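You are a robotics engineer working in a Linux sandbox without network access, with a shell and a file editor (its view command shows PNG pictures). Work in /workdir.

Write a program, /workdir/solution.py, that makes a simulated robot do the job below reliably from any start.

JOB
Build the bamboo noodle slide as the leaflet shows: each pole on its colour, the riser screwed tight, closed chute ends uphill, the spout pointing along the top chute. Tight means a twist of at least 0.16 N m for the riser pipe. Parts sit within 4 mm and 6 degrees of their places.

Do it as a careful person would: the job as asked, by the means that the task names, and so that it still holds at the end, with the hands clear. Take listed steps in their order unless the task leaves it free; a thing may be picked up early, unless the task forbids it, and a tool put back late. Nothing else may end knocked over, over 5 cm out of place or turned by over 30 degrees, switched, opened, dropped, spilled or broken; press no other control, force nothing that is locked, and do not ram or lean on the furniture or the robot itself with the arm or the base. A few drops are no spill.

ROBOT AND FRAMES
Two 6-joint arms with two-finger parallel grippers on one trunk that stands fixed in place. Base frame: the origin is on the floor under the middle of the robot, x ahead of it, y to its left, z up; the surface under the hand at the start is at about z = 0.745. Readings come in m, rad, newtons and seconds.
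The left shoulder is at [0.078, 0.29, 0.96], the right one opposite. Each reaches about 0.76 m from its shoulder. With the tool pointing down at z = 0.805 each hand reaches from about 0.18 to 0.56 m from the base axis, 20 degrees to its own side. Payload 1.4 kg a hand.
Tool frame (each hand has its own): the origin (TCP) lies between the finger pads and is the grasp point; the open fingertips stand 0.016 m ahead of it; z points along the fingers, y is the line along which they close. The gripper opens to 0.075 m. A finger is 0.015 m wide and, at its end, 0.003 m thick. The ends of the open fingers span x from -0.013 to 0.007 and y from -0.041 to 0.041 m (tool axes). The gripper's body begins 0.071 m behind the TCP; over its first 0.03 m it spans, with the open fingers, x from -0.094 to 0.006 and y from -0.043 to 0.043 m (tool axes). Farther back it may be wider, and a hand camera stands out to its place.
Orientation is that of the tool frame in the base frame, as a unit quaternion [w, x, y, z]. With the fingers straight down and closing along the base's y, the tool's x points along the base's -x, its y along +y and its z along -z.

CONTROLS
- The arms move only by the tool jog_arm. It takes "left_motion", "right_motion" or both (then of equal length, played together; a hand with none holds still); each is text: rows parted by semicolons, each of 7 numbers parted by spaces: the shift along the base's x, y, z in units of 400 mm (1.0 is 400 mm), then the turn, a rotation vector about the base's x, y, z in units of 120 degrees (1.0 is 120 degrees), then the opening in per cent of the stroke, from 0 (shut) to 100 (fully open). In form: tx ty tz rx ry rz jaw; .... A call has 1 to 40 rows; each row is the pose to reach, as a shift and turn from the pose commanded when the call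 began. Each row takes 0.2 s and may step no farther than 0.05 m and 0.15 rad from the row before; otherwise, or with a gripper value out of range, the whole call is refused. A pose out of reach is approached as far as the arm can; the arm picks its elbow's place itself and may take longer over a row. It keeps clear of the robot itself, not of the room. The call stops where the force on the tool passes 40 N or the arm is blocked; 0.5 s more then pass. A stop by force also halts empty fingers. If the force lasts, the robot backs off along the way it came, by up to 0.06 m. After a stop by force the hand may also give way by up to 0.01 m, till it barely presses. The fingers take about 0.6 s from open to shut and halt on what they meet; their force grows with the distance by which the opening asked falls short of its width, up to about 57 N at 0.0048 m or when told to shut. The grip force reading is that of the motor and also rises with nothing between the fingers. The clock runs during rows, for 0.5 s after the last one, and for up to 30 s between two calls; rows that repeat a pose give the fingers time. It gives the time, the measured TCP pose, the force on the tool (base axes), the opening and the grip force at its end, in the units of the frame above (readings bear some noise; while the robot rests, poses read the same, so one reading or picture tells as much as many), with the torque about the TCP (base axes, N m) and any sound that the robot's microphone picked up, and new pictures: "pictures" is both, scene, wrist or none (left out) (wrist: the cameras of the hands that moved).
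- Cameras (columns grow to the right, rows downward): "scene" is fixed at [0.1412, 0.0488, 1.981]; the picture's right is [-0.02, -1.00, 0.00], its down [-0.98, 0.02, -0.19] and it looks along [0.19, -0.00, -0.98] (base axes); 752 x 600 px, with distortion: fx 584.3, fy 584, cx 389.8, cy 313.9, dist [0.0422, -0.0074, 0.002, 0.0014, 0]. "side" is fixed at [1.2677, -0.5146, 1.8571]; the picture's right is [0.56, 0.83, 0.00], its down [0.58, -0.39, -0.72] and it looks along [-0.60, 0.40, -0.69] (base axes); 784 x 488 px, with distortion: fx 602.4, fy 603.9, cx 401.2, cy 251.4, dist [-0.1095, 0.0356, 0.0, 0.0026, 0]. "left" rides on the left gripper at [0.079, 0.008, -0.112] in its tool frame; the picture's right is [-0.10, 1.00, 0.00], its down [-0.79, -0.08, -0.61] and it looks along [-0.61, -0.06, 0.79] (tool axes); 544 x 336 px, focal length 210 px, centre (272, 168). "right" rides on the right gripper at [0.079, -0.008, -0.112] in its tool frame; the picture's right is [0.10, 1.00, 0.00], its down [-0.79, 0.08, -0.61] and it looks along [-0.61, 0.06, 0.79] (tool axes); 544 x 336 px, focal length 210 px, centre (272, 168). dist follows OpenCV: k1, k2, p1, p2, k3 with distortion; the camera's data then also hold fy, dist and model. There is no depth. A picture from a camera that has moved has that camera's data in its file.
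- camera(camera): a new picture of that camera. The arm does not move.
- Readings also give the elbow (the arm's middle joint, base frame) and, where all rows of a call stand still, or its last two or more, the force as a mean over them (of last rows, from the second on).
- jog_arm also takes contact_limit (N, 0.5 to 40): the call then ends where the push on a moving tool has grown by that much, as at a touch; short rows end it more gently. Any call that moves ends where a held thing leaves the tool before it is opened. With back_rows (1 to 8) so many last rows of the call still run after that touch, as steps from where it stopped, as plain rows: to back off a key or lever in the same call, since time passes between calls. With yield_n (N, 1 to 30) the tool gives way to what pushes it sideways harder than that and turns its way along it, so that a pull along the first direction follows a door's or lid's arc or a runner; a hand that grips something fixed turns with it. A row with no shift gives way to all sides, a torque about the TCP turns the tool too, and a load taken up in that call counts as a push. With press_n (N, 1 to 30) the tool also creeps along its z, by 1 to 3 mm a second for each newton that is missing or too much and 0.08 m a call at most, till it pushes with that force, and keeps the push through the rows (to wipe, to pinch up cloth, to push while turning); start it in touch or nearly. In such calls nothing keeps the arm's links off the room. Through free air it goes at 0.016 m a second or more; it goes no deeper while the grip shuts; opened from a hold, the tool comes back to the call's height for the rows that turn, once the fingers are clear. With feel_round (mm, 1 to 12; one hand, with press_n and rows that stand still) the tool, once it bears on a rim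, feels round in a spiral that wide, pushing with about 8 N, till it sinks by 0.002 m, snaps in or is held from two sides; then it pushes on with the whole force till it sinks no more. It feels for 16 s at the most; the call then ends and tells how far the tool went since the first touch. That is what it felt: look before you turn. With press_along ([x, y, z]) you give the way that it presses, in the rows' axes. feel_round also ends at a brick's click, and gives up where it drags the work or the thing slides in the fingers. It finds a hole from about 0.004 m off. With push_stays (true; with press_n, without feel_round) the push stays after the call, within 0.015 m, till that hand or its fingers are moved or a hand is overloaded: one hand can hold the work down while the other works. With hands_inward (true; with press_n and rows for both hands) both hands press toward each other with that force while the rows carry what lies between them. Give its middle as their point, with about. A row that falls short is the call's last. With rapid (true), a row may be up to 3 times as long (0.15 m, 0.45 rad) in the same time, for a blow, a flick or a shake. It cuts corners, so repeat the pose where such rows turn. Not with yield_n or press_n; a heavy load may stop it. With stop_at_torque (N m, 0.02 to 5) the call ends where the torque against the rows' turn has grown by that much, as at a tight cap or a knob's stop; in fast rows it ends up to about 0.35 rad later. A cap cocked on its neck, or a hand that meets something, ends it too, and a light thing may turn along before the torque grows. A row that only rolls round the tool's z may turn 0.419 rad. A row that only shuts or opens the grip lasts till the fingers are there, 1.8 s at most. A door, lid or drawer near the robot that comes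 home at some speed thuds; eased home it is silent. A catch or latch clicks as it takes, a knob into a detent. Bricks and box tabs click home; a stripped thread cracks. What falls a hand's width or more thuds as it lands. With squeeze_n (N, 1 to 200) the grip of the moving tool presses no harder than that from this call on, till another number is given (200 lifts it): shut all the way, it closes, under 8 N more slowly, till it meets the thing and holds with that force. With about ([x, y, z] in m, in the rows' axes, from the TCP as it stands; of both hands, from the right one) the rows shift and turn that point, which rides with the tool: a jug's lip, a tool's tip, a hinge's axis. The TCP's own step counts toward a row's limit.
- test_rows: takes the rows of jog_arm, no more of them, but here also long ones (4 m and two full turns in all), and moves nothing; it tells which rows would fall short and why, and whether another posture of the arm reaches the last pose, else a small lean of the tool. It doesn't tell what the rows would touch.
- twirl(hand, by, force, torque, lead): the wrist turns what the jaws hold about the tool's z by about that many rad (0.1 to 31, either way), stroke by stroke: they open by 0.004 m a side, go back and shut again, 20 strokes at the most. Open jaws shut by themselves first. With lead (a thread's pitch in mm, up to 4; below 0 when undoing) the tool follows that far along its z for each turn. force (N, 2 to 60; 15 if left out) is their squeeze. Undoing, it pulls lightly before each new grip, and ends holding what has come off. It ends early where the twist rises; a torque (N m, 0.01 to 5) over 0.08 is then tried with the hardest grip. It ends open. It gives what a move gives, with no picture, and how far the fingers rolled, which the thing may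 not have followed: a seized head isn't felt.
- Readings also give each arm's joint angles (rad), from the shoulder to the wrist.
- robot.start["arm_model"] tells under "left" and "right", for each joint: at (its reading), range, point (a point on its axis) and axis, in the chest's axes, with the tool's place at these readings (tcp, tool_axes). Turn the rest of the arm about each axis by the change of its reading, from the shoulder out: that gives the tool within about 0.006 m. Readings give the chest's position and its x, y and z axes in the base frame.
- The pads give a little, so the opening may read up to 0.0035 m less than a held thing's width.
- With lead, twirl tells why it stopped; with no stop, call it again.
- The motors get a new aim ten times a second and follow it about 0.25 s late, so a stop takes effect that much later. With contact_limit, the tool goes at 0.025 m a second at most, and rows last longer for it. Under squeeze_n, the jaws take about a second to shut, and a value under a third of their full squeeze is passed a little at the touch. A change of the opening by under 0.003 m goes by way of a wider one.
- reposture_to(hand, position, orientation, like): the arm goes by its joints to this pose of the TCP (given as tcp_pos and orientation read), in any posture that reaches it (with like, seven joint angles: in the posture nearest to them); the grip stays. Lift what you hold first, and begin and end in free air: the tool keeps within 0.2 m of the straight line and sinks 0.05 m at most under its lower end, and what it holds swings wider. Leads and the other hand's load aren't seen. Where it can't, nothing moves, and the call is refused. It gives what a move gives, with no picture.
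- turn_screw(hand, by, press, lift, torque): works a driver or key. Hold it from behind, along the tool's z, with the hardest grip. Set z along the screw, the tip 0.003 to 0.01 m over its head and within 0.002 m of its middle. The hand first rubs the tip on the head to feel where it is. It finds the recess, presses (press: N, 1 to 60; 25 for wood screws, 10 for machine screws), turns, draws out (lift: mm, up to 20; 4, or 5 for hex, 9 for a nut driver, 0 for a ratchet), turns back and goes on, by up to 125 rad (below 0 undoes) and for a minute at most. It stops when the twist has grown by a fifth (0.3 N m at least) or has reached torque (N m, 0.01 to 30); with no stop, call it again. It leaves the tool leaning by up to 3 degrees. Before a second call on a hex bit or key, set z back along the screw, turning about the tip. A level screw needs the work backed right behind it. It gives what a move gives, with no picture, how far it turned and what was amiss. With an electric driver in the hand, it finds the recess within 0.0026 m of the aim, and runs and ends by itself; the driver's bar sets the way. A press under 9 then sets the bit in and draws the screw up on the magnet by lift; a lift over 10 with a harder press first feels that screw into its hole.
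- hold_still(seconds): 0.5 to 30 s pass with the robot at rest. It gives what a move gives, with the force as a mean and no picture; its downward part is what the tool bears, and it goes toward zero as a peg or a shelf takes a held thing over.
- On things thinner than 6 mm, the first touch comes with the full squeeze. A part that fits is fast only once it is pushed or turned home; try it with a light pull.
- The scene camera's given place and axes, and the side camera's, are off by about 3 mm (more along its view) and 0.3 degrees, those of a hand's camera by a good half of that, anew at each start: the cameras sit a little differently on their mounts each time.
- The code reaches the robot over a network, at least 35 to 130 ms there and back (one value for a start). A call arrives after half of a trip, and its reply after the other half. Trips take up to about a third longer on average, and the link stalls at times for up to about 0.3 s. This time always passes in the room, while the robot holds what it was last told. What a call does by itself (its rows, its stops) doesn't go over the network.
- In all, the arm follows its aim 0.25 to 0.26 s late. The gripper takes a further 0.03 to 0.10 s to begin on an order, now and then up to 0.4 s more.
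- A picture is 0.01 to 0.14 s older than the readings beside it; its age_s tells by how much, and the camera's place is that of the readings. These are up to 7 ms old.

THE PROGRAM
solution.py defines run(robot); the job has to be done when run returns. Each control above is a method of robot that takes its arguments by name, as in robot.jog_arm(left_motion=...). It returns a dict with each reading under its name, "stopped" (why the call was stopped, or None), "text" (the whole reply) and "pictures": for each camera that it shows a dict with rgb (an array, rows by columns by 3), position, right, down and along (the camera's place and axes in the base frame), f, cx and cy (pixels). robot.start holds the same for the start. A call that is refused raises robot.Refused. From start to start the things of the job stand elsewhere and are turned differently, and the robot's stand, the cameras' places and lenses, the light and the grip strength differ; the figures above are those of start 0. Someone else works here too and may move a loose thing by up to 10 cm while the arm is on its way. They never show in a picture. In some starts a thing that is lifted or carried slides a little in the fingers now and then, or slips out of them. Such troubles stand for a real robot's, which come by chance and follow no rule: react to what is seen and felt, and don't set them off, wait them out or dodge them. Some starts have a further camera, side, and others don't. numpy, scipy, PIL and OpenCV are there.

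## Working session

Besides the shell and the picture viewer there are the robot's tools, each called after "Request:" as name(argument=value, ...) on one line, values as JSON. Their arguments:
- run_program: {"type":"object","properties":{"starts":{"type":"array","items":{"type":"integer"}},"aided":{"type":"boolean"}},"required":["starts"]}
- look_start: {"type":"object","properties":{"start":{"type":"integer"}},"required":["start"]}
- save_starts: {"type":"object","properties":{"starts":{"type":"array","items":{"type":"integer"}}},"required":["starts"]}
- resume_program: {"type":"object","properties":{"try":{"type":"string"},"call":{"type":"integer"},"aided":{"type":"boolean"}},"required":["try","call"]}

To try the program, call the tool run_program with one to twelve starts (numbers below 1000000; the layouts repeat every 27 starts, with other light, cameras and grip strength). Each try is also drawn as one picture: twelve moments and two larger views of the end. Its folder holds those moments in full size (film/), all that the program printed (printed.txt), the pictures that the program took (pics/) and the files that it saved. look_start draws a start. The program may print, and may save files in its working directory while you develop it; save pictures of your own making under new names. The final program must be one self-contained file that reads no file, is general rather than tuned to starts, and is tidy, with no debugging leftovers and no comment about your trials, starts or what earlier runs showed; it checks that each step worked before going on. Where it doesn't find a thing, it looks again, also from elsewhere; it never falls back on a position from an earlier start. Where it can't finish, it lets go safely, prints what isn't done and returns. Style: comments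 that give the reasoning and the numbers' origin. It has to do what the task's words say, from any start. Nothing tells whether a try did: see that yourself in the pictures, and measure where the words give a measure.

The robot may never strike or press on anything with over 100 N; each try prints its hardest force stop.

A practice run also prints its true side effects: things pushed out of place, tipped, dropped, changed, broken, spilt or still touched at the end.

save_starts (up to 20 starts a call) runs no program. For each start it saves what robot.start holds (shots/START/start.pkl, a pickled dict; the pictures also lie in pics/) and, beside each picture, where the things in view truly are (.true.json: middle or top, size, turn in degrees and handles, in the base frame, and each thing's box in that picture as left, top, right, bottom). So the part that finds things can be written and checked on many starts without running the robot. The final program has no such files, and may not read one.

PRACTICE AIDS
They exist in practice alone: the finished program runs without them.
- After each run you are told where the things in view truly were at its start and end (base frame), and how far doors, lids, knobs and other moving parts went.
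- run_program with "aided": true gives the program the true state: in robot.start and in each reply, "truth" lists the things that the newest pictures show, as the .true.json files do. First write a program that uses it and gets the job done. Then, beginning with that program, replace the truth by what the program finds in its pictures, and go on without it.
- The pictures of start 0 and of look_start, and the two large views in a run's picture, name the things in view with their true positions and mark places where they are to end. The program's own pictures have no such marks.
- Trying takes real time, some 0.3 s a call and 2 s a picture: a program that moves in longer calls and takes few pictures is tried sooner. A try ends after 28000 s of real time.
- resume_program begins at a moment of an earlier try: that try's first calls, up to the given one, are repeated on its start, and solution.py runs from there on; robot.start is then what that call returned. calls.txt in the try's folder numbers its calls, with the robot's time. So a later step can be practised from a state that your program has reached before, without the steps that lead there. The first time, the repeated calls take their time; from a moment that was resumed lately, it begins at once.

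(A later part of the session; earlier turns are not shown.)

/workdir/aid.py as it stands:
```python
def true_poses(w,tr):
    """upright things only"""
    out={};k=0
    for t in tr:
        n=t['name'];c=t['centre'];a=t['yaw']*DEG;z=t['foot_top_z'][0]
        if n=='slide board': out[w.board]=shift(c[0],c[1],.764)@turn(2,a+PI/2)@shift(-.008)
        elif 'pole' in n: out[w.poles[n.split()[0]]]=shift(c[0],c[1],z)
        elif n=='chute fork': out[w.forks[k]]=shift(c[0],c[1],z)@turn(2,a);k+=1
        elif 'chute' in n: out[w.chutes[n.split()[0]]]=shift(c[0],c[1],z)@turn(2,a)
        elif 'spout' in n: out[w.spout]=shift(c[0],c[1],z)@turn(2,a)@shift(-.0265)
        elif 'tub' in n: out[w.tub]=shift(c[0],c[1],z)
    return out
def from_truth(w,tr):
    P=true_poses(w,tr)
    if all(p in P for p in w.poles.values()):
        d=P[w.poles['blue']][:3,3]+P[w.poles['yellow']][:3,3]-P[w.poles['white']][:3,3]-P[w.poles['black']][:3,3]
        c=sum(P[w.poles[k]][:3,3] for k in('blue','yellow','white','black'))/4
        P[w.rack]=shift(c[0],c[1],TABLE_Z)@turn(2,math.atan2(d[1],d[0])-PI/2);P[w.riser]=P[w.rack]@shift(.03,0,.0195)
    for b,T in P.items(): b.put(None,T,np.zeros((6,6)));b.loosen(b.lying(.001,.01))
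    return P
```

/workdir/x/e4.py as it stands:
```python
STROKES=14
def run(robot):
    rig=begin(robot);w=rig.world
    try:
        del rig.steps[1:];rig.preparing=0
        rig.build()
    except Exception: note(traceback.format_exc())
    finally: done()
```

```bash
cd /workdir; cat m/60_plan.py
```

```text
# ---------------------------------------------------------------------------------------- planning

FURNITURE = [block(*SHELF), drum(0.045, 0.8, 2.0, -0.01),
             drum(0.06, 0.8, 1.0, 0.06, 0.3), drum(0.06, 0.8, 1.0, 0.06, -0.3),
             # Other people's work stands beyond these lines.
             block((0.15, 0.78, 0.6), (2, 2, 1.05)), block((0.15, -2, 0.6), (2, -0.7, 1.05))]
FAR = 0.04                                    # larger gaps are not told apart
JOINT_REACH = np.array([0.5, 0.5, 0.45, 0.3, 0.22, 0.14])     # rough lever of each joint


def gaps(solids, points, radii):
    """Gap between each ball and the nearest solid; points is (..., balls, 3)."""
    P, r = points.reshape(-1, 3), np.broadcast_to(radii, points.shape[:-1]).ravel()
    gap = np.full(len(P), FAR)
    if not len(P):
        return gap.reshape(points.shape[:-1])
    lo, hi = (P - r[:, None] - FAR).T.copy(), (P + r[:, None] + FAR).T.copy()
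    least, most = lo.min(1), hi.max(1)
    for T, half, corner, pad in solids:
        extent = np.abs(T[:3, :3]) @ half + pad
        a, b = T[:3, 3] - extent, T[:3, 3] + extent
        if (a > most).any() or (b < least).any():
            continue
        k = np.flatnonzero((lo[2] < b[2]) & (lo[1] < b[1]) & (hi[1] > a[1]) & (lo[0] < b[0]) & (hi[0] > a[0]))
        d = np.abs((P[k] - T[:3, 3]) @ T[:3, :3]) - half + [corner, corner, 0]
        flat = np.hypot(*np.maximum(d[:, :2], 0).T) + np.minimum(d[:, :2].max(1), 0) - corner
        full = np.hypot(np.maximum(flat, 0), np.maximum(d[:, 2], 0)) + np.minimum(np.maximum(flat, d[:, 2]), 0)
        gap[k] = np.minimum(gap[k], full - pad - r[k])
    return gap.reshape(points.shape[:-1])


def placed(solids, T):
    return [s._replace(T=T @ s.T) for s in solids]


def capsule(a, b, r):
    return Solid(along(a, b), np.array([0, 0, math.dist(a, b) / 2]), 0.0, r)


def arm_solids(arm, q, opening):
    frames = arm.links(q)
    solids = [s for link, a, b, r in RODS + [UPPER_ARM] for s in placed([capsule(a, b, r)], frames[link])]
    hand = [block((-0.094, -0.048, -0.098), (0.007, 0.048, -0.066))]
    for (z0, back, thick), (z1, _, _) in zip(FINGER, FINGER[1:]):
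        hand += [block((back, y, z0), (0.007, y + thick, z1)) for y in (opening / 2, -opening / 2 - thick)]
    return solids + placed(hand, frames[6])


ARM_BALLS = [(link, beads(a, b, r)) for link, a, b, r in RODS if link < 6]
FINGER_COUNT = 2 * len(FINGER_BALLS)


class Room:
    """What one arm has to keep off."""

    def __init__(self, world, arm, but=(), extra=(), alone=False, berth=0.0):
        self.arm, other = arm, world.other(arm)
        bodies = [b for b in world.known(but) if b.parent is not arm and not (alone and b.parent is other)]
        self.solids = FURNITURE + [s for b in bodies for s in placed(b.kind.solids, b.pose())] + list(extra)
        theirs = [] if alone else arm_solids(other, other.q, other.width)
        self.opaque = self.solids + theirs
        self.solids += [s._replace(pad=s.pad + berth) for s in theirs]
        # As long as things are missing, the room that they may take up is shunned.
        if world.leaflet.T is None or world.rack.T is None:
            self.solids.append(block((0.55 if world.rack.T is not None else 0.39, -1, 0.6), (2, 1, 1.03)))
        if world.surveying:
            self.solids.append(block((0.15, -1, 0.6), (2, 1, 0.8 if world.board.T is not None else 0.87)))

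    def gap(self, q, opening, load=None):
        """Least gap at each posture. The load is given as balls in the tool frame.

        The fingertips are placed more exactly than the rest, which therefore counts as fatter."""
        frames = self.arm.links(q)
        balls = hand_balls(0.0)
        balls[FINGER_COUNT:, 3] += 0.003
        part = np.zeros(len(balls))
        part[:FINGER_COUNT] = np.sign(balls[:FINGER_COUNT, 1]) / 2
        if load is not None:
            balls, part = np.vstack([balls, load]), np.r_[part, np.zeros(len(load))]
        tool = frames[..., 6, :, :]
        points = apply(tool, balls[:, :3]) + tool[..., None, :3, 1] * (np.asarray(opening)[..., None] * part)[..., None]
        upper = apply(inv(frames[..., 1, :, :]), points)
        upper[..., 2] -= upper[..., 2].clip(0, 0.264)
        own = (norm(upper) - balls[:, 3] - UPPER_ARM[3]).min(-1)
        points = np.concatenate([points] + [apply(frames[..., k, :, :], b[:, :3]) for k, b in ARM_BALLS], -2)
        radii = np.concatenate([balls[:, 3]] + [b[:, 3] + 0.005 for _, b in ARM_BALLS])
        # Heights are known best of all, so for the fingertips a gap to the bench counts threefold.
        over = points[..., 2] - radii - TABLE_Z
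        over[..., :FINGER_COUNT] *= 3
        return np.minimum(np.minimum(gaps(self.solids, points, radii), over).min(-1), own)


def load_balls(arm):
    if arm.load is None:
        return None
    balls = arm.load.kind.balls
    return np.c_[apply(arm.load.T, balls[:, :3]), balls[:, 3]]


def span(a, b):
    return norm((b - a) * JOINT_REACH)


def route(room, start, goal, opening, load=None):
    """Postures between which the arm can move straight by its joints, or None.

    Where the straight way is barred, a tree of free moves is grown from each end until they meet."""
    arm, ends, rng = room.arm, np.array([start, goal]), np.random.default_rng(0)
    at_ends, widening = room.gap(ends, opening, load), 0.08
    # The command leads the soft joints, so a way keeps off their stops and off a straight elbow.
    lo, hi = np.maximum(LOWEST + 0.17, [-9, -9, 0.8, -9, -9, -9]), HIGHEST - 0.17

    def free_part(a, b):
        """The postures from a toward b, as far as they are free, and whether that is all the way."""
        q = np.linspace(a, b, int(span(a, b) / 0.012) + 2)[1:]
        # 18 mm are kept for the arm's lag, and less only next to an end that has less.
        wanted = np.minimum(0.018, (at_ends - 0.002 + widening * span(q[:, None], ends)).min(1))
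        # Over the shoulder's own axis the first joint would be left to chance.
        wrist = apply(inv(arm.shoulder @ turn(2, q[:, 0])) @ arm.chain(q)[:, 4], np.zeros(3))
        n = np.cumprod((room.gap(q, opening, load) > wanted) & (wrist[:, 0] > 0.06)).sum()
        return q[:n], n == len(q)

    def grow(tree, target):
        stem = tree[span(np.array([branch[-1] for branch in tree]), target).argmin()]
        q, reached = free_part(stem[-1], target)
        tree += [stem + [node] for node in q[::-5][::-1]]
        return reached and tree[-1]

    def somewhere(size):
        q = start + rng.uniform(-0.5, 1.5, 6 if rng.random() < 0.5 else 1).clip(0, 1) * (goal - start)
        lifted, ok = arm.solve(shift(*size * (unit(rng.normal(size=3)) + 0.6 * UP)) @ arm.links(q)[6])
        q = lifted if ok and rng.random() < 0.5 else q + rng.normal(size=6) * size * [2, 2, 2, 3, 2, 2]
        return q.clip(lo, hi)

    if free_part(start, goal)[1]:
        return ends
    trees = [[start]], [[goal]]
    for k in range(1200):
        if k % 200 == 0:
            # Most ways lead over the things, so each tree gets a trunk that rises straight up. The way
            # out of a pocket stays narrow for a while, so each round asks less of it than the last.
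            for tree, end in zip(trees, ends):
                trunk, ok = arm.solve(shift(z=np.arange(1, 8) * 0.04) @ arm.links(end)[6])
                widening = 0.08 / (1 + k / 200)
                for q in trunk[ok].clip(np.minimum(lo, end), np.maximum(hi, end)):
                    grow(tree, q)
        grow(trees[k % 2], somewhere(rng.uniform(0.02, min(0.1 + k / 400, 0.35))))
        met = grow(trees[1 - k % 2], trees[k % 2][-1][-1])
        if met:
            break
    else:
        return None
    way = trees[0][-1] + trees[1][-1][-2::-1]
    for _ in range(40):
        i, j = np.sort(rng.integers(len(way) - 1, size=2))
        a, b = (way[n] + rng.random() * (way[n + 1] - way[n]) for n in (i, j))
        if i < j and free_part(a, b)[1]:
            way[i + 1:j + 1] = a, b
    short, i = [start], 0
    while i < len(way) - 1:
        i = next(j for j in range(len(way) - 1, i, -1) if j == i + 1 or free_part(way[i], way[j])[1])
        short.append(way[i])
    return np.array(short)


def strain(arm, q):
    """Cost of a posture near a joint's stop or with the elbow nearly straight."""
    return np.maximum(0.3 - arm.slack(q), 0) * 3 + np.maximum(0.9 - q[..., 2], 0) * 2


def crowding(gap):
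    return np.where(gap > 0.002, 0.004 / np.maximum(gap, 0.002) - 0.1, np.inf)


RISE, BACK_OFF = 0.04, 0.055

# A grip put to use at a site: the tool's pose is the site's, times copy, times the grip's own.
# The open hand comes from the offset way_in; slide is the part's way out from under the shelf.
# "before" is the same grip at the site that the part comes from.
Hold = namedtuple("Hold", "cost arm grip copy way_in slide before", defaults=[None] * 4)


def way_from_under(solids, kind, T):
    """The level move that gets a part out from under the shelf and keeps best off other things."""
    points = apply(T, kind.shape.points)
    under = points[(np.abs(points[:, 1]) < SHELF[1][1] + 0.01) & (points[:, 2] < SHELF[0][2] + 0.003)]
    need = SHELF[1][0] + 0.016 - under[:, 0].min(initial=1)
    if need < 0.01:
        return np.zeros(3)
    ways = need * np.c_[np.ones(9), np.linspace(-1.2, 1.2, 9), np.zeros(9)]
    balls = apply(T, kind.balls[:, :3]) + ways[:, None, None] * np.array([0.5, 1])[:, None, None]
    free = gaps(solids, balls, kind.balls[:, 3]).min((1, 2))
    return ways[np.argmax(np.minimum(free, 0.012) - 0.1 * norm(ways))]


def holds(world, part, site, offers, taking=False, held=False):
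    """Those of the offered holds that work at the site, with its cost added, the cheapest first.

    Taking and putting down are the same path, run both ways: the open hand comes in or leaves
    along its own z or upright, and the closed hand lifts or lowers the part upright."""
    kind, T, found = part.kind, site.pose(), []
    copy_, skew = grid(np.arange(len(kind.copies)), kind.skews if taking and T[2, 2] > 0.9 else [0.0])
    copies, own = kind.copies[copy_] @ turn(2, skew), placed(kind.solids, T)
    top = apply(T, kind.shape.points)[:, 2].max()
    body = hand_balls(0.0)[FINGER_COUNT:]
    # A grip that is yet to be made needs some room for the way that it turns out.
    spare = not held
    # The strainer is gripped just over the tub's rim, so the tub that it is in must not count against it.
    harmless = [part] + [world.tub] * (world.tub.T is not None and math.dist(world.tub.middle(), T[:3, 3]) < 0.02)
    for arm in world.arms:
        mine = [hold for hold in offers if hold.arm is arm]
        if not mine:
            continue
        tools = T @ copies[:, None] @ np.array([hold.grip.T for hold in mine])
        q, ok = arm.solve(tools, 0.02 + 0.05 * spare)
        if spare:
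            ok[ok] = gaps(own, apply(tools[ok], body[:, :3]), body[:, 3]).min(-1) > 0.008
        if not ok.any():
            continue
        (c, g), q = np.nonzero(ok), q[ok]
        room = Room(world, arm, harmless, alone=True)
        opening = np.minimum(np.array([hold.grip.opening for hold in mine])[g] + 0.06 * np.abs(skew[c]), STROKE)
        allowance = 0.002 * (not spare)
        gap = room.gap(q, opening) + allowance
        if taking:
            # The shutting fingers must not catch a neighbour along with the part.
            gap[room.gap(q, np.array([hold.grip.width for hold in mine])[g]) < -0.001] = -1
        c, g, q, opening, gap = (a[gap > 0.002] for a in (c, g, q, opening, gap))
        if not len(c):
            continue
        tool = tools[c, g]

        def sweep(steps):
            postures, fine = arm.solve(shift(*np.moveaxis(np.array(steps), -1, 0)) @ tool, 0.015 + 0.035 * spare)
            return np.where(fine.all(0), room.gap(postures, opening).min(0) + allowance, -1), postures[-1]

        ways = np.array([-BACK_OFF * tool[:, :3, 2], np.tile(BACK_OFF * UP, (len(tool), 1))])
        free = np.array([sweep([way * share for share in (0.3, 0.65, 1)])[0] for way in ways])
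        # Upright, the fingers only get clear of the part if they hold it near its top.
        free[1, (tool[:, 2, 3] < top - 0.035) | (np.abs(tool[:, 2, 1]) > 0.1) | (skew[c] != 0)] = -1
        way_in = ways[(free[1] > free[0] + 0.002) * 1, np.arange(len(tool))]
        slide = way_from_under(room.solids[1:], kind, T) if taking else np.zeros(3)
        lifted, high = sweep([[slide + share * RISE * UP] for share in (0.0 if slide.any() else 0.5, 1)])
        # Where the way on upward is barred, the hand is in a pocket that may have no way out.
        pocket = crowding(room.gap(arm.solve(shift(*slide + 2.2 * RISE * UP) @ tool)[0], opening))
        cost = (np.array([hold.cost for hold in mine])[g] + crowding(np.min([gap, free.max(0), lifted], 0))
                + np.minimum(pocket, 0.5) + np.maximum(strain(arm, q), strain(arm, high)) + 2.5 * np.abs(skew[c]))
        order = np.argsort(cost)[:np.isfinite(cost).sum()]
        for k in order[np.unique(g[order], return_index=True)[1]]:
            grip = mine[g[k]].grip._replace(opening=opening[k])
            found.append(Hold(cost[k], arm, grip, copies[c[k]], way_in[k], slide, mine[g[k]]))
    return sorted(found, key=lambda hold: hold.cost)


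def level_under(world, xy, but=()):
    """Height of the surface that a thing at these places would rest on."""
    z = np.full(len(xy), TABLE_Z)
    for body in (world.board, world.rack):
        if body.T is not None and body not in but:
            plate = body.kind.solids[0]
            local = apply(inv(body.pose() @ plate.T), np.c_[xy, z])
            z[(np.abs(local[:, :2]) < plate.half[:2]).all(1)] = (body.pose() @ plate.T)[2, 3] + plate.half[2]
    return z


def stations(world, part, rests, rng, shunned=()):
    """Free places on the bench or the board at which a part can be set down to be gripped anew."""
    kind, (x, y) = part.kind, world.board.T[:2, 3]
    plates = (world.board, world.rack)
    solids = [s for b in world.known([part]) for s in placed(b.kind.solids[b in plates:], b.pose())] + list(shunned)
    # The bench is sure to reach this far around the board.
    lo, hi = np.array([max(x - 0.125, SHELF[1][0] + 0.01), y - 0.46]), np.array([x + 0.3, y + 0.5])
    for _ in range(8000):
        T = shift(*rng.uniform(lo, hi)) @ turn(2, rng.uniform(-PI, PI)) @ rests[rng.integers(len(rests))]
        balls, r = apply(T, kind.balls[:, :3]), kind.balls[:, 3:]
        rim = np.vstack([balls[:, :2] + (r + 0.006) * way for way in ((1, 0), (-1, 0), (0, 1), (0, -1))])
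        level = level_under(world, rim)
        if np.ptp(level) == 0 and (rim > lo).all() and (rim < hi).all():
            column = balls + UP * (level[0] + np.array([0, 0.03, 0.06]))[:, None, None]
            if gaps(solids, column, r[:, 0]).min() > 0.015:
                yield Site(None, shift(z=level[0]) @ T)


# One transfer of a part: the hold is the one at the site, and its "before" the one to take it with.
Move = namedtuple("Move", "cost part site hold")
REGRIP = 1.2                                   # what setting a part down and taking it again costs


def lies_over(world, part):
    """A thing that lies on or over this part, so that lifting would drive the two into each other."""
    balls = apply(part.pose(), part.kind.balls[:, :3]) + UP * np.linspace(0, RISE + 0.01, 6)[:, None, None]
    for other in world.known([part]):
        gap = gaps(placed(other.kind.solids, other.pose()), balls, part.kind.balls[:, 3]).min(1)
        if gap.min() < min(gap[0], 0) - 0.005:
            return other
    return None


def all_offers(world, part, rng, whim=0.0):
    return [Hold(grip.cost + whim * rng.random(), arm, grip) for arm in world.arms for grip in part.kind.grips]


def ways_to_take(world, part, offers):
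    return [] if lies_over(world, part) else holds(world, part, Site(None, part.pose()), offers, taking=True)


def steady_rests(kind):
    """The tallest pipes would not stand safely on their own."""
    return [rest for rest in kind.rests if kind.shape.middle[2] < 0.1 or rest[2, 2] < 0.5]


def set_aside(world, part, taken, rng, held=False):
    """The cheapest move of the part, with one of these holds, to any free place; or None."""
    rests = steady_rests(part.kind)
    for some in (rests[:1], rests) if taken else ():
        moves = [Move(hold.cost, part, site, hold) for site in islice(stations(world, part, some, rng), 150)
                 for hold in holds(world, part, site, taken, held=held)[:1]]
        if moves:
            return min(moves, key=lambda move: move.cost)
    return None


def dig_out(world, part, rng):
    """The first move toward getting a part into the open: its own, or one of what hinders it most."""
    tried = []

    def ways_without(others):
        poses = [other.T for other in others]
        for other in others:
            other.T = None
        count = len(ways_to_take(world, part, offers))
        for other, T in zip(others, poses):
            other.T = T
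        return count

    def relief(other):
        return ways_without([other]) - math.dist(other.middle(), part.middle()) + 0.1 * (other in world.chutes.values())

    while part not in tried and part.kind.balls is not None:
        tried.append(part)
        offers = all_offers(world, part, rng)
        move = set_aside(world, part, ways_to_take(world, part, offers), rng)
        near = [b for b in world.known(tried + [world.riser, part.parent]) if b.kind.balls is not None
                and math.dist(b.middle()[:2], part.middle()[:2]) < 0.1 + b.kind.shape.radius]
        # Nothing is taken down for a part that could not be gripped in the open either.
        if move or not near or not ways_without(near):
            return move
        part = lies_over(world, part) or max(near, key=relief)
    return None


def next_move(world, part, goal, rng, whim=0.0, direct=True, regrip=True):
    """The first transfer on the cheapest way to the goal, or None. Whim varies a second try."""
    offers, held = all_offers(world, part, rng, whim), part.parent in world.arms
    if held:
        taken = [Hold(0.0, part.parent, part.parent.grip._replace(T=inv(part.T)))]
    else:
        taken = ways_to_take(world, part, offers)

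    def moves_to(site, then=0.0):
        return [Move(hold.cost + then, part, site, hold) for hold in holds(world, part, site, taken, held=held)[:1]]

    moves = moves_to(goal) if direct else []
    if not regrip or not taken or (moves and moves[0].cost < taken[0].cost + REGRIP + held):
        return moves[0] if moves else None
    onward, steady = holds(world, part, goal, offers), steady_rests(part.kind)
    # Each round allows for one more change of grip.
    for rests in (steady[:1], steady, steady):
        further = {}
        for k, site in enumerate(islice(stations(world, part, rests, rng), 300)):
            for up in holds(world, part, site, onward)[:1]:
                moves += moves_to(site, REGRIP + up.cost)
                for hold in [] if moves else holds(world, part, site, offers):
                    cost = min(hold.cost + REGRIP + up.cost, further.get(id(hold.before), Hold(np.inf, None, None)).cost)
                    further[id(hold.before)] = hold.before._replace(cost=cost)
            if moves and min(move.cost for move in moves) < taken[0].cost + REGRIP + 0.8 + k / 40:
                break
        if moves:
            break
        onward = onward + list(further.values())
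    if held and not moves:
        return set_aside(world, part, taken, rng, held)
    return min(moves, key=lambda move: move.cost, default=None)
```

```bash
cd /workdir; cat m/70_rig.py m/80_screw.py; cat show.sh; cat dry.py
```

```text
# ------------------------------------------------------------------------------------------ moving

class Trouble(Exception):
    """A step did not go as planned."""


class Halt(Trouble):
    """Things are not as they are believed to be, so that going on would do harm."""


def paced(arm, postures, stride):
    """Rows along a fine row of postures. None is longer than its stride or than jog_arm allows."""
    T = arm.as_read(postures)
    rows = np.max([span(postures[:-1], postures[1:]) / stride, norm(np.diff(T[:, :3, 3], axis=0)) / 0.045,
                   norm(rotvec(T[1:] @ inv(T[:-1]))) / 0.13], 0)
    time = np.r_[0, np.cumsum(rows + 1e-9)]
    ticks = np.linspace(0, time[-1], math.ceil(time[-1]) + 1)[1:]
    return np.stack([np.interp(ticks, time, joint) for joint in postures.T], -1)


def viewpoints(world, arm, target, near, far, margin, extra=(), through=(), steep=-0.2, count=2000):
    """Postures in free air from which the hand's camera has the point in clear sight."""
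    rng = np.random.default_rng(arm.camera.looks)
    x, y = target[:2] - arm.shoulder[:2, 3]
    tool = aim(math.atan2(y, x) + rng.uniform(-1.5, 1.5, count), rng.uniform(-0.7, 1.4, count),
               rng.uniform(-1.8, 1.8, count) * rng.uniform(0, 1, count))
    # The fingers fill the lower half of the picture.
    ray = unit(np.c_[rng.uniform(-0.6, 0.6, count), rng.uniform(-0.5, -0.2, count), np.ones(count)])
    ray = (tool @ arm.camera.T)[:, :3, :3] @ ray[..., None] * rng.uniform(near, far, (count, 1, 1))
    eye = target - ray[..., 0]
    tool[:, :3, 3] = eye - tool[:, :3, :3] @ arm.camera.T[:3, 3]
    q, ok = arm.solve(tool, 0.15)
    ok &= unit(ray[..., 0])[:, 2] < -steep
    ok[ok] = Room(world, arm, extra=extra).gap(q[ok], arm.opening, load_balls(arm)) > margin
    line = eye[ok, None] + ray[ok, None, :, 0] * np.linspace(0.05, 0.9, 24)[:, None]
    return q[ok][gaps(Room(world, arm, through).opaque, line, 0.0).min(-1) > 0.002]


class Rig:
    """Moves the robot and takes its pictures, and keeps the world up to date with both."""

    def __init__(self, robot):
        self.robot, self.world = robot, World(robot.start)
        self.fixed = [name for name, camera in self.world.cameras.items() if camera.parent is None]
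        self.views, self.stops = [], 0

    def shoot(self, name):
        return self.world.view(name, self.robot.camera(camera=name)["pictures"][name])

    def look(self, *names):
        self.views = [self.world.observe(self.shoot(name)) for name in names]
        return self.views

    def jog(self, arm, postures, **options):
        """Plays the postures as rows. Tells whether all were played: the robot ends a call at a row that
        it finds out of reach."""
        # The last row is repeated so that the arm is at rest when it is read.
        postures = np.vstack([postures, postures[-1:]])
        while len(postures):
            here, poses = arm.as_read(arm.aimed), arm.as_read(postures[:40])
            turns = rotvec(poses @ inv(here))
            n = max(1, np.cumprod(norm(turns) < 2.6).sum())
            rows = np.c_[(poses[:n, :3, 3] - here[:3, 3]) / 0.4, turns[:n] / (120 * DEG),
                         np.full(n, 100 * arm.opening / STROKE)]
            text = ";".join(" ".join("%.6f" % value for value in row) for row in rows)
            reply = self.robot.jog_arm(**{arm.name + "_motion": text}, **options)
            self.world.read(reply)
            arm.aimed, postures = postures[n - 1], postures[n:]
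            stop, short = reply["stopped"], "out of reach" in reply["text"]
            if stop or short:
                arm.aimed = arm.q
            if arm.load and (arm.width < arm.grip.width / 2 - 0.002 or "left the tool" in (stop or "")):
                part, arm.load = arm.load, None
                part.lose()
                self.jaws(arm, arm.grip.opening)
                raise Trouble("the %s has left the fingers" % part.name)
            if stop:
                # All ways are planned to be free. One stop can be friction; three tell of something unseen.
                self.stops += 1
                raise (Trouble if self.stops < 3 else Halt)("the %s arm was stopped: %s" % (arm.name, stop))
            if short:
                return False
        return True

    def jaws(self, arm, opening, **options):
        arm.opening = min(opening, STROKE)
        if not self.jog(arm, [arm.aimed], **options):
            self.jog(arm, [arm.aimed], **options)

    def ease(self, arm, q):
        self.jog(arm, paced(arm, np.linspace(arm.aimed, q, 9), 0.008))

    def glide(self, arm, T, stride=0.012, **options):
        """Moves the tool along a straight line."""
        start = arm.links(arm.aimed)[6]
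        q, ok = arm.solve(np.array([between(start, T, share) for share in np.linspace(0, 1, 17)]), 0.0)
        if not (ok[1:].all() and (self.jog(arm, paced(arm, q, stride), **options) or span(arm.q, q[-1]) < 0.02)):
            raise Trouble("a straight move is out of the %s arm's reach" % arm.name)

    def retreat(self, arm, way):
        """Shifts the tool by this vector, or by as much of it as is in reach."""
        poses = shift(*np.outer(way, np.linspace(0, 1, 11))) @ arm.pose()
        self.glide(arm, poses[np.cumprod(arm.solve(poses[1:], 0.01)[1]).sum()])

    def step(self, arm, T):
        """Glides to T and adds to the command what friction has held the arm back by so far."""
        arm.aimed = arm.q
        self.glide(arm, T)

    def settle(self, arm, T, tolerance):
        for _ in range(3):
            there = math.dist(arm.pose()[:3, 3], T[:3, 3]) < tolerance and norm(rotvec(T @ inv(arm.pose()))) < 0.025
            # Friction reads as up to 12 N. Beyond that the hand touches something, and more steps would lean on it.
            if there or norm(arm.force) > 13:
                break
            self.step(arm, T)

    def gets_to(self, arm, goal):
        """Moves to a posture by a way that keeps off everything, slowly where it is narrow; if it can."""
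        load, opening = load_balls(arm), arm.width if arm.load else arm.opening
        # The robot keeps its own distance from the other arm. Where it ends a call, the next way is wider.
        for berth in (0.012, 0.03, 0.05):
            room, rows = Room(self.world, arm, berth=berth), []
            way = route(room, arm.aimed, goal, opening, load)
            if way is None:
                break
            for a, b in zip(way, way[1:]):
                fine = np.linspace(a, b, int(span(a, b) / 0.006) + 2)
                gap = minimum_filter1d(room.gap(fine, opening, load), 9)
                rows += list(paced(arm, fine, np.clip(1.2 * gap[1:], 0.012, 0.05))) + [b] * int(gap[-1] < 0.03)
            # The soft joints come to rest up to 4 cm of span short of their command.
            allowed = 0.06 if self.jog(arm, rows) else 0.02
            if span(arm.q, goal) < allowed:
                return True
            arm.aimed = arm.q
        return False

    def travel(self, arm, goal):
        if not self.gets_to(arm, goal):
            raise Trouble("the %s arm finds no free way" % arm.name)

    def park(self, arm):
        """Folds the arm to its own side, out of the fixed cameras' sight of the bench."""
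        rest = np.array([1.3 * arm.side, -0.6, 2.1, 0.9, 0, 0])
        if span(arm.aimed, rest) > 0.02:
            self.travel(arm, rest)

    def travel_to_any(self, arm, postures):
        return any(self.gets_to(arm, q) for q in postures[:4])

    def glance(self, arm, target, near=0.2, far=0.33, through=()):
        """Takes the hand's camera to a place near its present one from which it sees the point."""
        # Parts that are not known may lie anywhere on the bench.
        low = [block((0.15, -1, 0.6), (2, 1, TABLE_Z + 0.03))]
        q = viewpoints(self.world, arm, np.asarray(target, float), near, far, 0.035, low, through, steep=0.5)
        moved_there = self.travel_to_any(arm, q[np.argsort(span(arm.q, q))[::max(1, len(q) // 12)]][1:])
        return self.look(arm.name) if moved_there else []
# ---------------------------------------------------------------------------------------- screwing

def widest_sweep(world, axis):
    """The arm and the grip with which the riser can be turned farthest in one go, and the headings
    between which."""
    kind, yaws, body = world.riser.kind, degrees(-170, 170, 5), hand_balls(0.0)[FINGER_COUNT:]
    grips = [g for g in kind.grips if gaps(kind.solids, apply(g.T, body[:, :3]), body[:, 3]).min() > 0.012]
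    best = 0, None, None, None
    for arm in world.arms:
        q, ok = arm.solve(axis @ turn(2, yaws)[:, None] @ np.array([g.T for g in grips]), 0.25)
        ok[ok] = Room(world, arm, [world.riser], alone=True).gap(q[ok], grips[0].opening) > 0.015
        for grip, column in zip(grips, ok.T):
            run = max(np.split(np.arange(len(yaws)), np.flatnonzero(np.diff(column)) + 1), key=lambda k: column[k].sum())
            if column[run].sum() > best[0]:
                best = len(run), arm, grip, yaws[run[[-1, 0]]]
    if best[0] < 10:
        raise Trouble("no hand can turn the riser")
    return best[1:]


class Wrench:
    """Screws the riser onto its stud, stroke by stroke, gripping it from the side.

    The pads slip on the cane at about 0.01 N m for each newton of squeeze, so the squeeze limits the
    twist like a torque wrench. The full 57 N would drag the loose board round."""

    LIGHT, FIRM, FIRMEST = 10, 30, 45
    TIGHT = 0.2                                # the task's 0.16 N m and the error of the mean reading

    def __init__(self, hands, site):
        self.hands, self.world, self.site, self.riser = hands, hands.world, site, hands.world.riser
        self.arm, self.grip, self.sweep = widest_sweep(self.world, shift(z=self.height()) @ site.pose())
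        self.other = self.world.other(self.arm)
        say('sweep', self.arm.name, self.grip.T[2, 3], np.arccos(-self.grip.T[2, 2]) / DEG, self.sweep / DEG)

    def height(self):
        return self.site.miss(self.riser)[2, 3]

    def tool(self, yaw, drop=0.0):
        return shift(z=self.height() - drop) @ self.site.pose() @ turn(2, yaw) @ self.grip.T

    def swing(self, to, drop=0.0):
        """Takes the hand round the riser to this heading."""
        arm, shares = self.arm, np.linspace(0, 1, 25)[1:]
        now = heading(inv(self.site.pose()) @ arm.links(arm.aimed)[6] @ inv(self.grip.T))
        q = arm.solve(self.tool(now + shares * (to - now), shares * drop))[0]
        self.hands.jog(arm, paced(arm, np.vstack([arm.aimed, q]), 0.05))

    def stroke(self, stops, squeeze, drop=0.0):
        """Turns clockwise from the first of these headings through the others and gives the torque at
        each. Without squeeze the jaws stay open, and the torque is the joints' own friction."""
        hands, arm, board, torques = self.hands, self.arm, self.world.board, []
        self.swing(stops[0])
        hands.settle(arm, self.tool(stops[0]), 0.0015)
        if squeeze:
            hands.jaws(arm, 0.0, squeeze_n=squeeze)
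            if abs(arm.width - self.grip.width) > 0.004:
                raise Trouble("the riser does not lie well in the fingers")
        for yaw in stops[1:]:
            self.swing(yaw, drop)
            torques.append(arm.moment[2])
        hands.jaws(arm, self.grip.opening)
        self.riser.loosen(spread(0.0002, 0.0002, 0.001, 0.003, 0.003, 0))
        board.loosen(board.wobble())
        views = hands.look(arm.name, self.other.name)
        if not (hands.confirm(board, views, board.lying(0.006, 0.03)) and hands.confirm(self.riser, views, 25 * self.riser.wobble())):
            raise Trouble("the riser is not where it should be")
        say('stroke', squeeze, arm.force, np.round(torques, 2), self.site.miss(self.riser)[:3, 3] * 1e3, board.T[:2, 3], heading(board.T), tally(self.riser, views))
        return np.array(torques)

    def tighten(self):
        squeeze, friction, turn_per_stroke, heights = self.FIRM, None, np.ptp(self.sweep), []
        # Tightening goes in eight short steps, each of which gives a reading.
        stops = self.sweep.mean() + np.linspace(0.5, -0.5, 9) * min(turn_per_stroke, 80 * DEG)
        # The thread is some 8 mm long, with a pitch of 2 mm: seven turns leave plenty to spare.
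        for _ in np.arange(0, 14 * PI, turn_per_stroke):
            self.stroke(self.sweep, self.LIGHT, 0.003)
            heights.append(self.height())
            # Heights can look 3 mm off, so a riser that has stopped sinking is tried as well.
            stalled = len(heights) > 3 and heights[-4] - heights[-1] < 0.0005
            if heights[-1] > (0.005 if stalled else 0.0018):
                continue
            if friction is None:
                friction = self.stroke(stops, 0)
            torque = (self.stroke(stops, squeeze) - friction)[2:].mean()
            say('torque', torque)
            if torque > self.TIGHT:
                # Seated on its flange it stands exactly on the stud's axis.
                self.riser.put(self.site.support, self.site.pose(), spread(0.0002, 0.0002, 0.0004, 0.002, 0.002, 0))
                self.site.tight = True
                return
            if torque > self.TIGHT / 2:
                squeeze = min(squeeze + 5, self.FIRMEST)
        raise Trouble("the riser does not come tight")

    def screw(self):
        hands, arm, middle = self.hands, self.arm, self.sweep.mean()
        hands.park(self.other)
        arm.opening = self.grip.opening
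        hands.travel(arm, arm.solve(self.tool(middle) @ shift(z=-BACK_OFF))[0])
        for back in (BACK_OFF / 2, 0):
            hands.look(arm.name)
            hands.step(arm, self.tool(middle) @ shift(z=-back))
        try:
            swept = [s for q in arm.solve(self.tool(np.linspace(*self.sweep, 9)))[0] for s in arm_solids(arm, q, arm.opening)]
            hands.watch(self.other, self.riser, self.site, swept)
            hands.look(arm.name, self.other.name)
            self.tighten()
        finally:
            hands.jaws(arm, self.grip.opening)
            self.swing(middle)
            hands.retreat(arm, -BACK_OFF * arm.pose()[:3, 2])
#!/bin/bash
awk -v a=$2 -v b=$3 'match($0,/\[[0-9]+/){n=substr($0,RSTART+1,RLENGTH-1)+0; if(n>=a&&n<=b)print}' /workdir/runs/$1/log.txt | grep -vE "MARK|inspect \[\]" | cut -c1-${5:-140} | head -${4:-25}
"""dry run: perfect kinematics, no pictures"""
exec(open('/workdir/dev.py').read())
import traceback
orient=slid=lambda *a:None
Wrench.tighten=lambda s:setattr(s.site,'tight',True)
class Fake:
    Refused=KeyError
    def __init__(s,st): s.start=st;s.n=0;s.clock=0;s.t0=time.time();s.tr=0;s.pics=0
    def put(s,*a): pass
class Blind:
    seen={}
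class Dry(Builder):
    def look(s,*names): SPY.pics+=len(names);s.views=[Blind() for n in names];return s.views
    def jog(s,arm,postures,**o):
        assert np.isfinite(postures).all()
        SPY.n+=1;SPY.clock+=.7+.2*len(postures);arm.q=arm.aimed=np.array(postures[-1])
        room=Room(s.world,arm)
        arm.width=arm.opening or (arm.grip.width if arm.load else getattr(s,'next_width',.022))
        return True
    def take(s,part,hold): s.next_width=hold.grip.width;super().take(part,hold)
    def release(s,arm,site,*a):
        p=arm.load;super().release(arm,site,*a);p.put(site.support,site.pose(),np.zeros((6,6)))
    def confirm(s,*a): return True
    def check_chutes(s): pass
    def relocate(s,*a): pass
    def hunt(s,p): raise Trouble('hunt')
for s in map(int,sys.argv[1:]):
    st=loadstart(s);SPY=Fake(st);b=Dry(SPY);w=b.world=layout(s);b.steps=w.steps=leaflet_steps(w);lines=[]
    def note(*a): lines.append(re.sub(r'(\d\.\d{4})\d+',r'\1',' '.join(map(str,a))))
    import builtins;P=builtins.print;print=lambda *a:None
    for c in w.cameras: w.view(c,st['pictures'][c])
    for a in w.arms: a.load=None;a.opening=a.width=STROKE
    for t in w.things: t.site=None
    t=time.time()
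    import signal;signal.signal(signal.SIGALRM,lambda *a:1/0);signal.alarm(200)
    try: b.build()
    except Exception: P(traceback.format_exc())
    open('v/dry%d.txt'%s,'w').write('\n'.join(lines))
    P(s,'%ds cpu, %d calls %d s sim %d pics, %d transfers'%(time.time()-t,SPY.n,SPY.clock,SPY.pics,sum('RESULT' in l for l in lines)),'left:',[p[0].name for _,p in b.open_sites()],[l for l in lines if 'TROUBLE' in l],flush=True)
```

```bash
cd /workdir; ./show.sh 024_start64 930 1200 110 200; cat dev.py | head -60; cat e4.py
```

```text
[933 1645s]  step [-0.6162  0.0206  4.017 ]
[934 1646s]  step [-0.6459 -0.0651  2.3995]
[934 1646s] hover [-0.1264  0.0379] [0.5481 0.3834 0.3467]
[939 1651s] RESULT long chute site [-0.7906  0.1739  1.0382] [ 0.1765  0.301  -0.256 ] [392.5078 444.    ] True
[943 1665s] PLAN spout left direct 1.00 [ 0.0043 -0.0025  0.0211] [-0.6124  0.3536 -0.7071] 0.032
[946 1672s] pregrasp spout [101.0386 139.    ] [-0.0006  0.0006 -0.0001 -0.0014 -0.0004 -0.0389]
[950 1677s] at [ 0.      0.0006 -0.0004 -0.005  -0.001   0.0055] [-6.8 -0.7  1.8]
[951 1679s] shut 0.0306 0.032 [-0.75 -0.11  0.34]
[953 1681s] load spout [ 0.0026 -0.0003 -0.0031 -0.026  -0.0312  0.0026] [ 93.4832 117.    ] 0.0306
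[953 1681s] then direct 0.30
[958 1688s] load spout [ 0.0028 -0.0004 -0.0031 -0.0251 -0.0233  0.0009] [109.0705 152.    ] 0.0306
[959 1690s] watch 14 [0.001] 0.0011
[963 1699s] load spout [ 0.0028 -0.0005 -0.003  -0.0318 -0.023  -0.0042] [115.4282 170.    ] 0.0306
[967 1702s]  step [-0.789  -0.5085 19.8018]
[968 1703s]  step [ 0.242  -0.1058 15.3565]
[968 1703s] hover [-0.0673  0.2945] [0.5552 0.5012 0.334 ]
[969 1706s]  first [-0.178  -0.3218  3.0938] [ 1.  -0.4 -0.1]
[972 1707s] load spout [ 0.0026 -0.0006 -0.0029 -0.0322 -0.0269 -0.0062] [101.8004 149.    ] 0.0306
[972 1707s]  down [-0.3687  0.1476  0.8726] [ 0.  -0.9  4.5]
[977 1713s] RESULT spout site [0.2151 0.4848 0.304 ] [ 0.7878 -0.8466 -5.0938] [106.056 137.   ] True
[982 1728s] PLAN spout left direct 0.91 [ 0.0046 -0.0027  0.0198] [-0.75   0.433 -0.5  ] 0.032
[984 1737s] pregrasp spout [50.1391 63.    ] [-0.0006 -0.0007 -0.0001 -0.0007  0.0008 -0.0076]
[988 1743s] at [-0.0008 -0.0002 -0.0011 -0.0006 -0.0045 -0.0088] [ 0.2 -1.5 -0.7]
[989 1745s] shut 0.0306 0.032 [ 0.12 -0.23  0.75]
[991 1748s] load spout [ 0.0004  0.0001  0.0013 -0.0038 -0.0414  0.0315] [53.266 81.   ] 0.0306
[991 1748s] then direct 0.18
[995 1749s] load spout [ 0.0004  0.0001  0.0012  0.0001 -0.0519  0.0307] [ 75.0236 108.    ] 0.0306
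[996 1751s] watch 14 [0.0011] 0.0012
[1000 1758s] load spout [ 0.0002  0.      0.0015 -0.0009 -0.0579  0.0268] [66.2576 93.    ] 0.0306
[1004 1761s]  step [ 0.1387 -0.0586 19.5299]
[1005 1762s]  step [-0.2265 -0.0941 15.6126]
[1005 1762s] hover [-0.0809 -0.2387] [0.6849 0.53   0.3772]
[1006 1764s]  first [-1.5314  1.5413  4.8903] [ 0.9 -1.1  0.9]
[1009 1766s] load spout [ 0.0002  0.      0.0018 -0.0007 -0.053   0.0267] [48.887 74.   ] 0.0306
[1009 1766s]  down [-2.0798  1.8096  0.2877] [ 0.4 -1.7  4.2]
[1014 1772s] RESULT spout site [-2.9595  2.3811 -0.2065] [ 1.1016 -0.3955 -0.5564] [54.6904 74.    ] True
[1021 1790s] examine strainer [103.3184 123.    ]
[1021 1790s] audit strainer [-0.3161 -1.4599 -0.9019]
[1024 1798s] examine short chute [114.892 133.   ]
[1026 1802s] examine short chute [162.6472 186.    ]
[1026 1802s] audit short chute [2.7404 0.7918 0.2538]
[1028 1804s] examine medium chute [ 69.567 113.   ]
[1032 1816s] examine medium chute [86.6841 91.    ]
[1032 1816s] audit medium chute [-2.5446 -0.0437  1.0594]
[1034 1820s] examine long chute [158.796 220.   ]
[1037 1829s] examine long chute [121.1661 140.    ]
[1037 1829s] audit long chute [0.0663 0.2795 0.4193]
[1040 1837s] examine spout [115.7554 163.    ]
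[1040 1837s] audit spout [-0.6427  1.7304 -0.1904]
[1045 1845s] examine spout [ 75.3378 104.    ]
[1048 1848s] PLAN spout left direct 0.91 [ 0.0046 -0.0027  0.0198] [-0.75   0.433 -0.5  ] 0.032
[1050 1855s] pregrasp spout [44.0851 63.    ] [-0.0007 -0.0011 -0.0002 -0.0003  0.004  -0.0025]
[1054 1861s] at [-0.0001 -0.0006  0.      0.0046 -0.0001  0.0027] [ 1.3 -1.9  0.9]
[1055 1862s] shut 0.0304 0.032 [ 1.   -1.57  1.31]
[1057 1865s] load spout [-0.0015 -0.0001 -0.0007 -0.0007 -0.0492  0.0249] [46.9465 79.    ] 0.0304
[1057 1865s] then direct 0.20
[1061 1867s] load spout [-0.0015 -0.0001 -0.0013  0.0074 -0.0662  0.0232] [ 64.9196 103.    ] 0.0304
[1062 1869s] watch 14 [0.0011] 0.0012
[1065 1875s] load spout [-0.0014 -0.0001 -0.0013  0.0121 -0.0753  0.0235] [58.2696 90.    ] 0.0304
[1069 1877s]  step [ 0.7717  0.7362 17.2759]
[1070 1878s]  step [ 0.7737  0.6419 16.9123]
[1071 1879s]  step [-0.0065 -0.3887 16.1893]
[1071 1879s] hover [-0.1415  0.0641] [0.7003 0.5311 0.3905]
[1072 1882s]  first [-1.4356  0.6906  3.6286] [ 0.6 -0.5 -0.3]
[1075 1883s] load spout [-0.0014 -0.0001 -0.0012  0.012  -0.074   0.0221] [43.7249 70.    ] 0.0304
[1075 1883s]  down [-2.181   1.2827  0.3399] [ 1.2 -1.8  5. ]
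[1080 1890s] RESULT spout site [-3.5699  1.6775 -0.3316] [ 0.3332  0.2103 -0.9825] [58.9725 79.    ] True
[1086 1906s] examine strainer [63.0555 75.    ]
[1086 1906s] audit strainer [ 0.0177 -1.7284 -1.0434]
[1090 1916s] examine short chute [188.9224 218.    ]
[1092 1920s] examine short chute [86.0447 98.    ]
[1092 1920s] audit short chute [1.9336 0.6753 0.4173]
[1094 1922s] examine medium chute [ 76.5631 127.    ]
[1097 1932s] examine medium chute [38.5769 43.    ]
[1097 1932s] audit medium chute [-1.8845  0.3273  1.1702]
[1099 1934s] examine long chute [160.9952 226.    ]
[1102 1943s] examine long chute [ 98.2909 111.    ]
[1102 1943s] audit long chute [0.5551 0.1317 0.7912]
[1105 1952s] examine spout [ 76.1483 105.    ]
[1105 1952s] audit spout [-0.8112  0.5954  0.1731]
[1111 1961s] examine spout [66.1 86. ]
[1115 1967s] PLAN spout left direct 0.90 [ 0.0046 -0.0027  0.0198] [-0.75   0.433 -0.5  ] 0.032
[1117 1973s] pregrasp spout [101.4483 154.    ] [-0.     -0.0014 -0.0001 -0.0009 -0.0048 -0.0028]
[1121 1978s] at [-0.0002  0.0003  0.0003  0.0001 -0.0002  0.0002] [0.4 0.1 0.9]
[1122 1979s] shut 0.0304 0.032 [ 0.91 -0.31  0.97]
[1124 1982s] load spout [-0.0001 -0.      0.0002  0.0036 -0.0115 -0.0049] [49.9751 78.    ] 0.0304
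[1124 1982s] then direct 0.18
[1128 1984s] load spout [-0.0006 -0.0001  0.0005  0.0043 -0.017  -0.0028] [ 64.1731 102.    ] 0.0304
[1129 1986s] watch 14 [0.0012] 0.0013
[1133 1993s] load spout [-0.0005 -0.0001  0.0008  0.0067 -0.0166 -0.0017] [49.0323 86.    ] 0.0304
[1137 1995s]  step [ 0.8967  1.0974 19.1985]
[1138 1996s]  step [ 0.0281  0.4032 17.7691]
[1138 1996s] hover [-0.2045 -0.367 ] [0.7873 0.6221 0.3804]
[1139 1999s]  first [-1.9239  1.0308  6.0907] [ 1.4 -1.2  1.6]
[1142 2000s] load spout [-0.0005 -0.0002  0.0009  0.0063 -0.0192 -0.0002] [36.8682 65.    ] 0.0301
[1142 2000s]  down [-2.142   1.5168  0.1671] [ 0.9 -0.3  3.4]
[1147 2007s] RESULT spout site [-2.5551  1.3626  0.101 ] [1.8609 0.4929 0.6656] [49.3536 75.    ] True
[1154 2026s] examine strainer [46.918 65.   ]
[1154 2026s] audit strainer [-0.2365 -1.7749 -1.0392]
[1157 2035s] examine short chute [ 92.171 144.   ]
[1159 2038s] examine short chute [137.3418 157.    ]
[1159 2038s] audit short chute [2.0432 0.7549 0.461 ]
[1161 2040s] examine medium chute [ 96.4389 171.    ]
[1164 2050s] examine medium chute [127.7602 135.    ]
[1164 2050s] audit medium chute [-2.3274  0.1253  1.0766]
[1166 2052s] examine long chute [180.7745 266.    ]
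[1169 2061s] examine long chute [123.7921 135.    ]
[1169 2061s] audit long chute [0.6604 0.283  0.5966]
[1172 2070s] examine spout [ 75.9191 115.    ]
[1172 2070s] audit spout [-0.9457  1.1325  0.2905]
import glob,pickle,json,time,sys
for f in sorted(glob.glob('/workdir/m/[1-8]*.py')): exec(compile(open(f).read(),f,'exec'))
exec(open('/workdir/rec.py').read());exec(open('/workdir/aid.py').read())
def loadstart(s): return pickle.load(open(f'/workdir/shots/{s}/start.pkl','rb'))
def truth(s):
    T={}
    for f in glob.glob(f'/workdir/shots/{s}/pics/*.true.json'):
        for t in json.load(open(f))['things']: T[(t['name'],tuple(t['centre']))]=t
    return list(T.values())
def sheet(ims,cols,out='/workdir/v/m.png'):
    h=max(i.shape[0] for i in ims);w=max(i.shape[1] for i in ims);W=np.zeros((h*((len(ims)+cols-1)//cols),w*cols,3),np.uint8)
    for k,i in enumerate(ims): W[k//cols*h:k//cols*h+i.shape[0],k%cols*w:k%cols*w+i.shape[1]]=i
    cv2.imwrite(out,W)

import functools
@functools.cache
def trace(run):
    f=open(rundir(run)+'/trace.pkl','rb');out=[]
    while True:
        try: out.append(pickle.load(f))
        except Exception: return out
def rundir(run): return sorted(glob.glob('/workdir/runs/'+run+'*'))[0]
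_P={}
def pic(run,n,cam):
    if (run,cam) not in _P:
        calls=[e[1] for e in trace(run) if e[0]=='call' and e[2]=='camera' and e[3]['camera']==cam]
        fs=sorted(glob.glob('%s/pics/*_%s.png'%(rundir(run),cam)),key=lambda f:int(f.split('/')[-1].split('_')[0]))
        _P[run,cam]=dict(zip(calls,fs[len(fs)-len(calls):]))
    p=_P[run,cam][max(k for k in _P[run,cam] if k<=n)][:-4];d=json.load(open(p+'.json'));d['rgb']=cv2.imread(p+'.png')[:,:,::-1];return d
def world_of(run,s):
    st=loadstart(int(rundir(run).split('start')[-1].split('_')[0])%27)
    P,out,_=pickle.loads(zlib.decompress(s))
    if not any(d['name']=='side' for d in out): del st['pictures']['side']
    w=World(st);restore(w,s);return w
def view_of(w,run,e):
    v=View(pic(run,e[1],e[2]),w.cameras[e[2]]);v.robot=w.robot_shapes(v.camera);return v
def layout(s):
    w=World(loadstart(s));restore(w,pickle.load(open('/workdir/worlds.pkl','rb'))[s]);w.surveying=False;B=w.board.T
    if w.leaflet.T is None or s==14: w.leaflet.put(None,shift(B[0,3]+.29,B[1,3],TABLE_Z),np.zeros((6,6)))
    if w.strainer.T is None: w.strainer.put(None,shift(B[0,3]+.24,B[1,3]+.3,TABLE_Z),np.zeros((6,6)))
    for a in w.arms: a.q=a.aimed=np.array([1.3*a.side,-.6,2.1,.9,0,0])
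    return w
import pickle,glob,numpy as np
D=[d for f in glob.glob('v/yaw_*.pkl') for d in pickle.load(open(f,'rb'))]
for kind in('far','near'):
    R=sorted([d for d in D if d[0]==kind and abs(d[-1])>2],key=lambda d:-d[-2]);print(kind,sum(d[0]==kind for d in D),len(R))
    for d in R[:34]: print('  %s %d %s %s %d/%d gain %.1f yaw %.1f'%(d[1][4:],*d[2:]))
```

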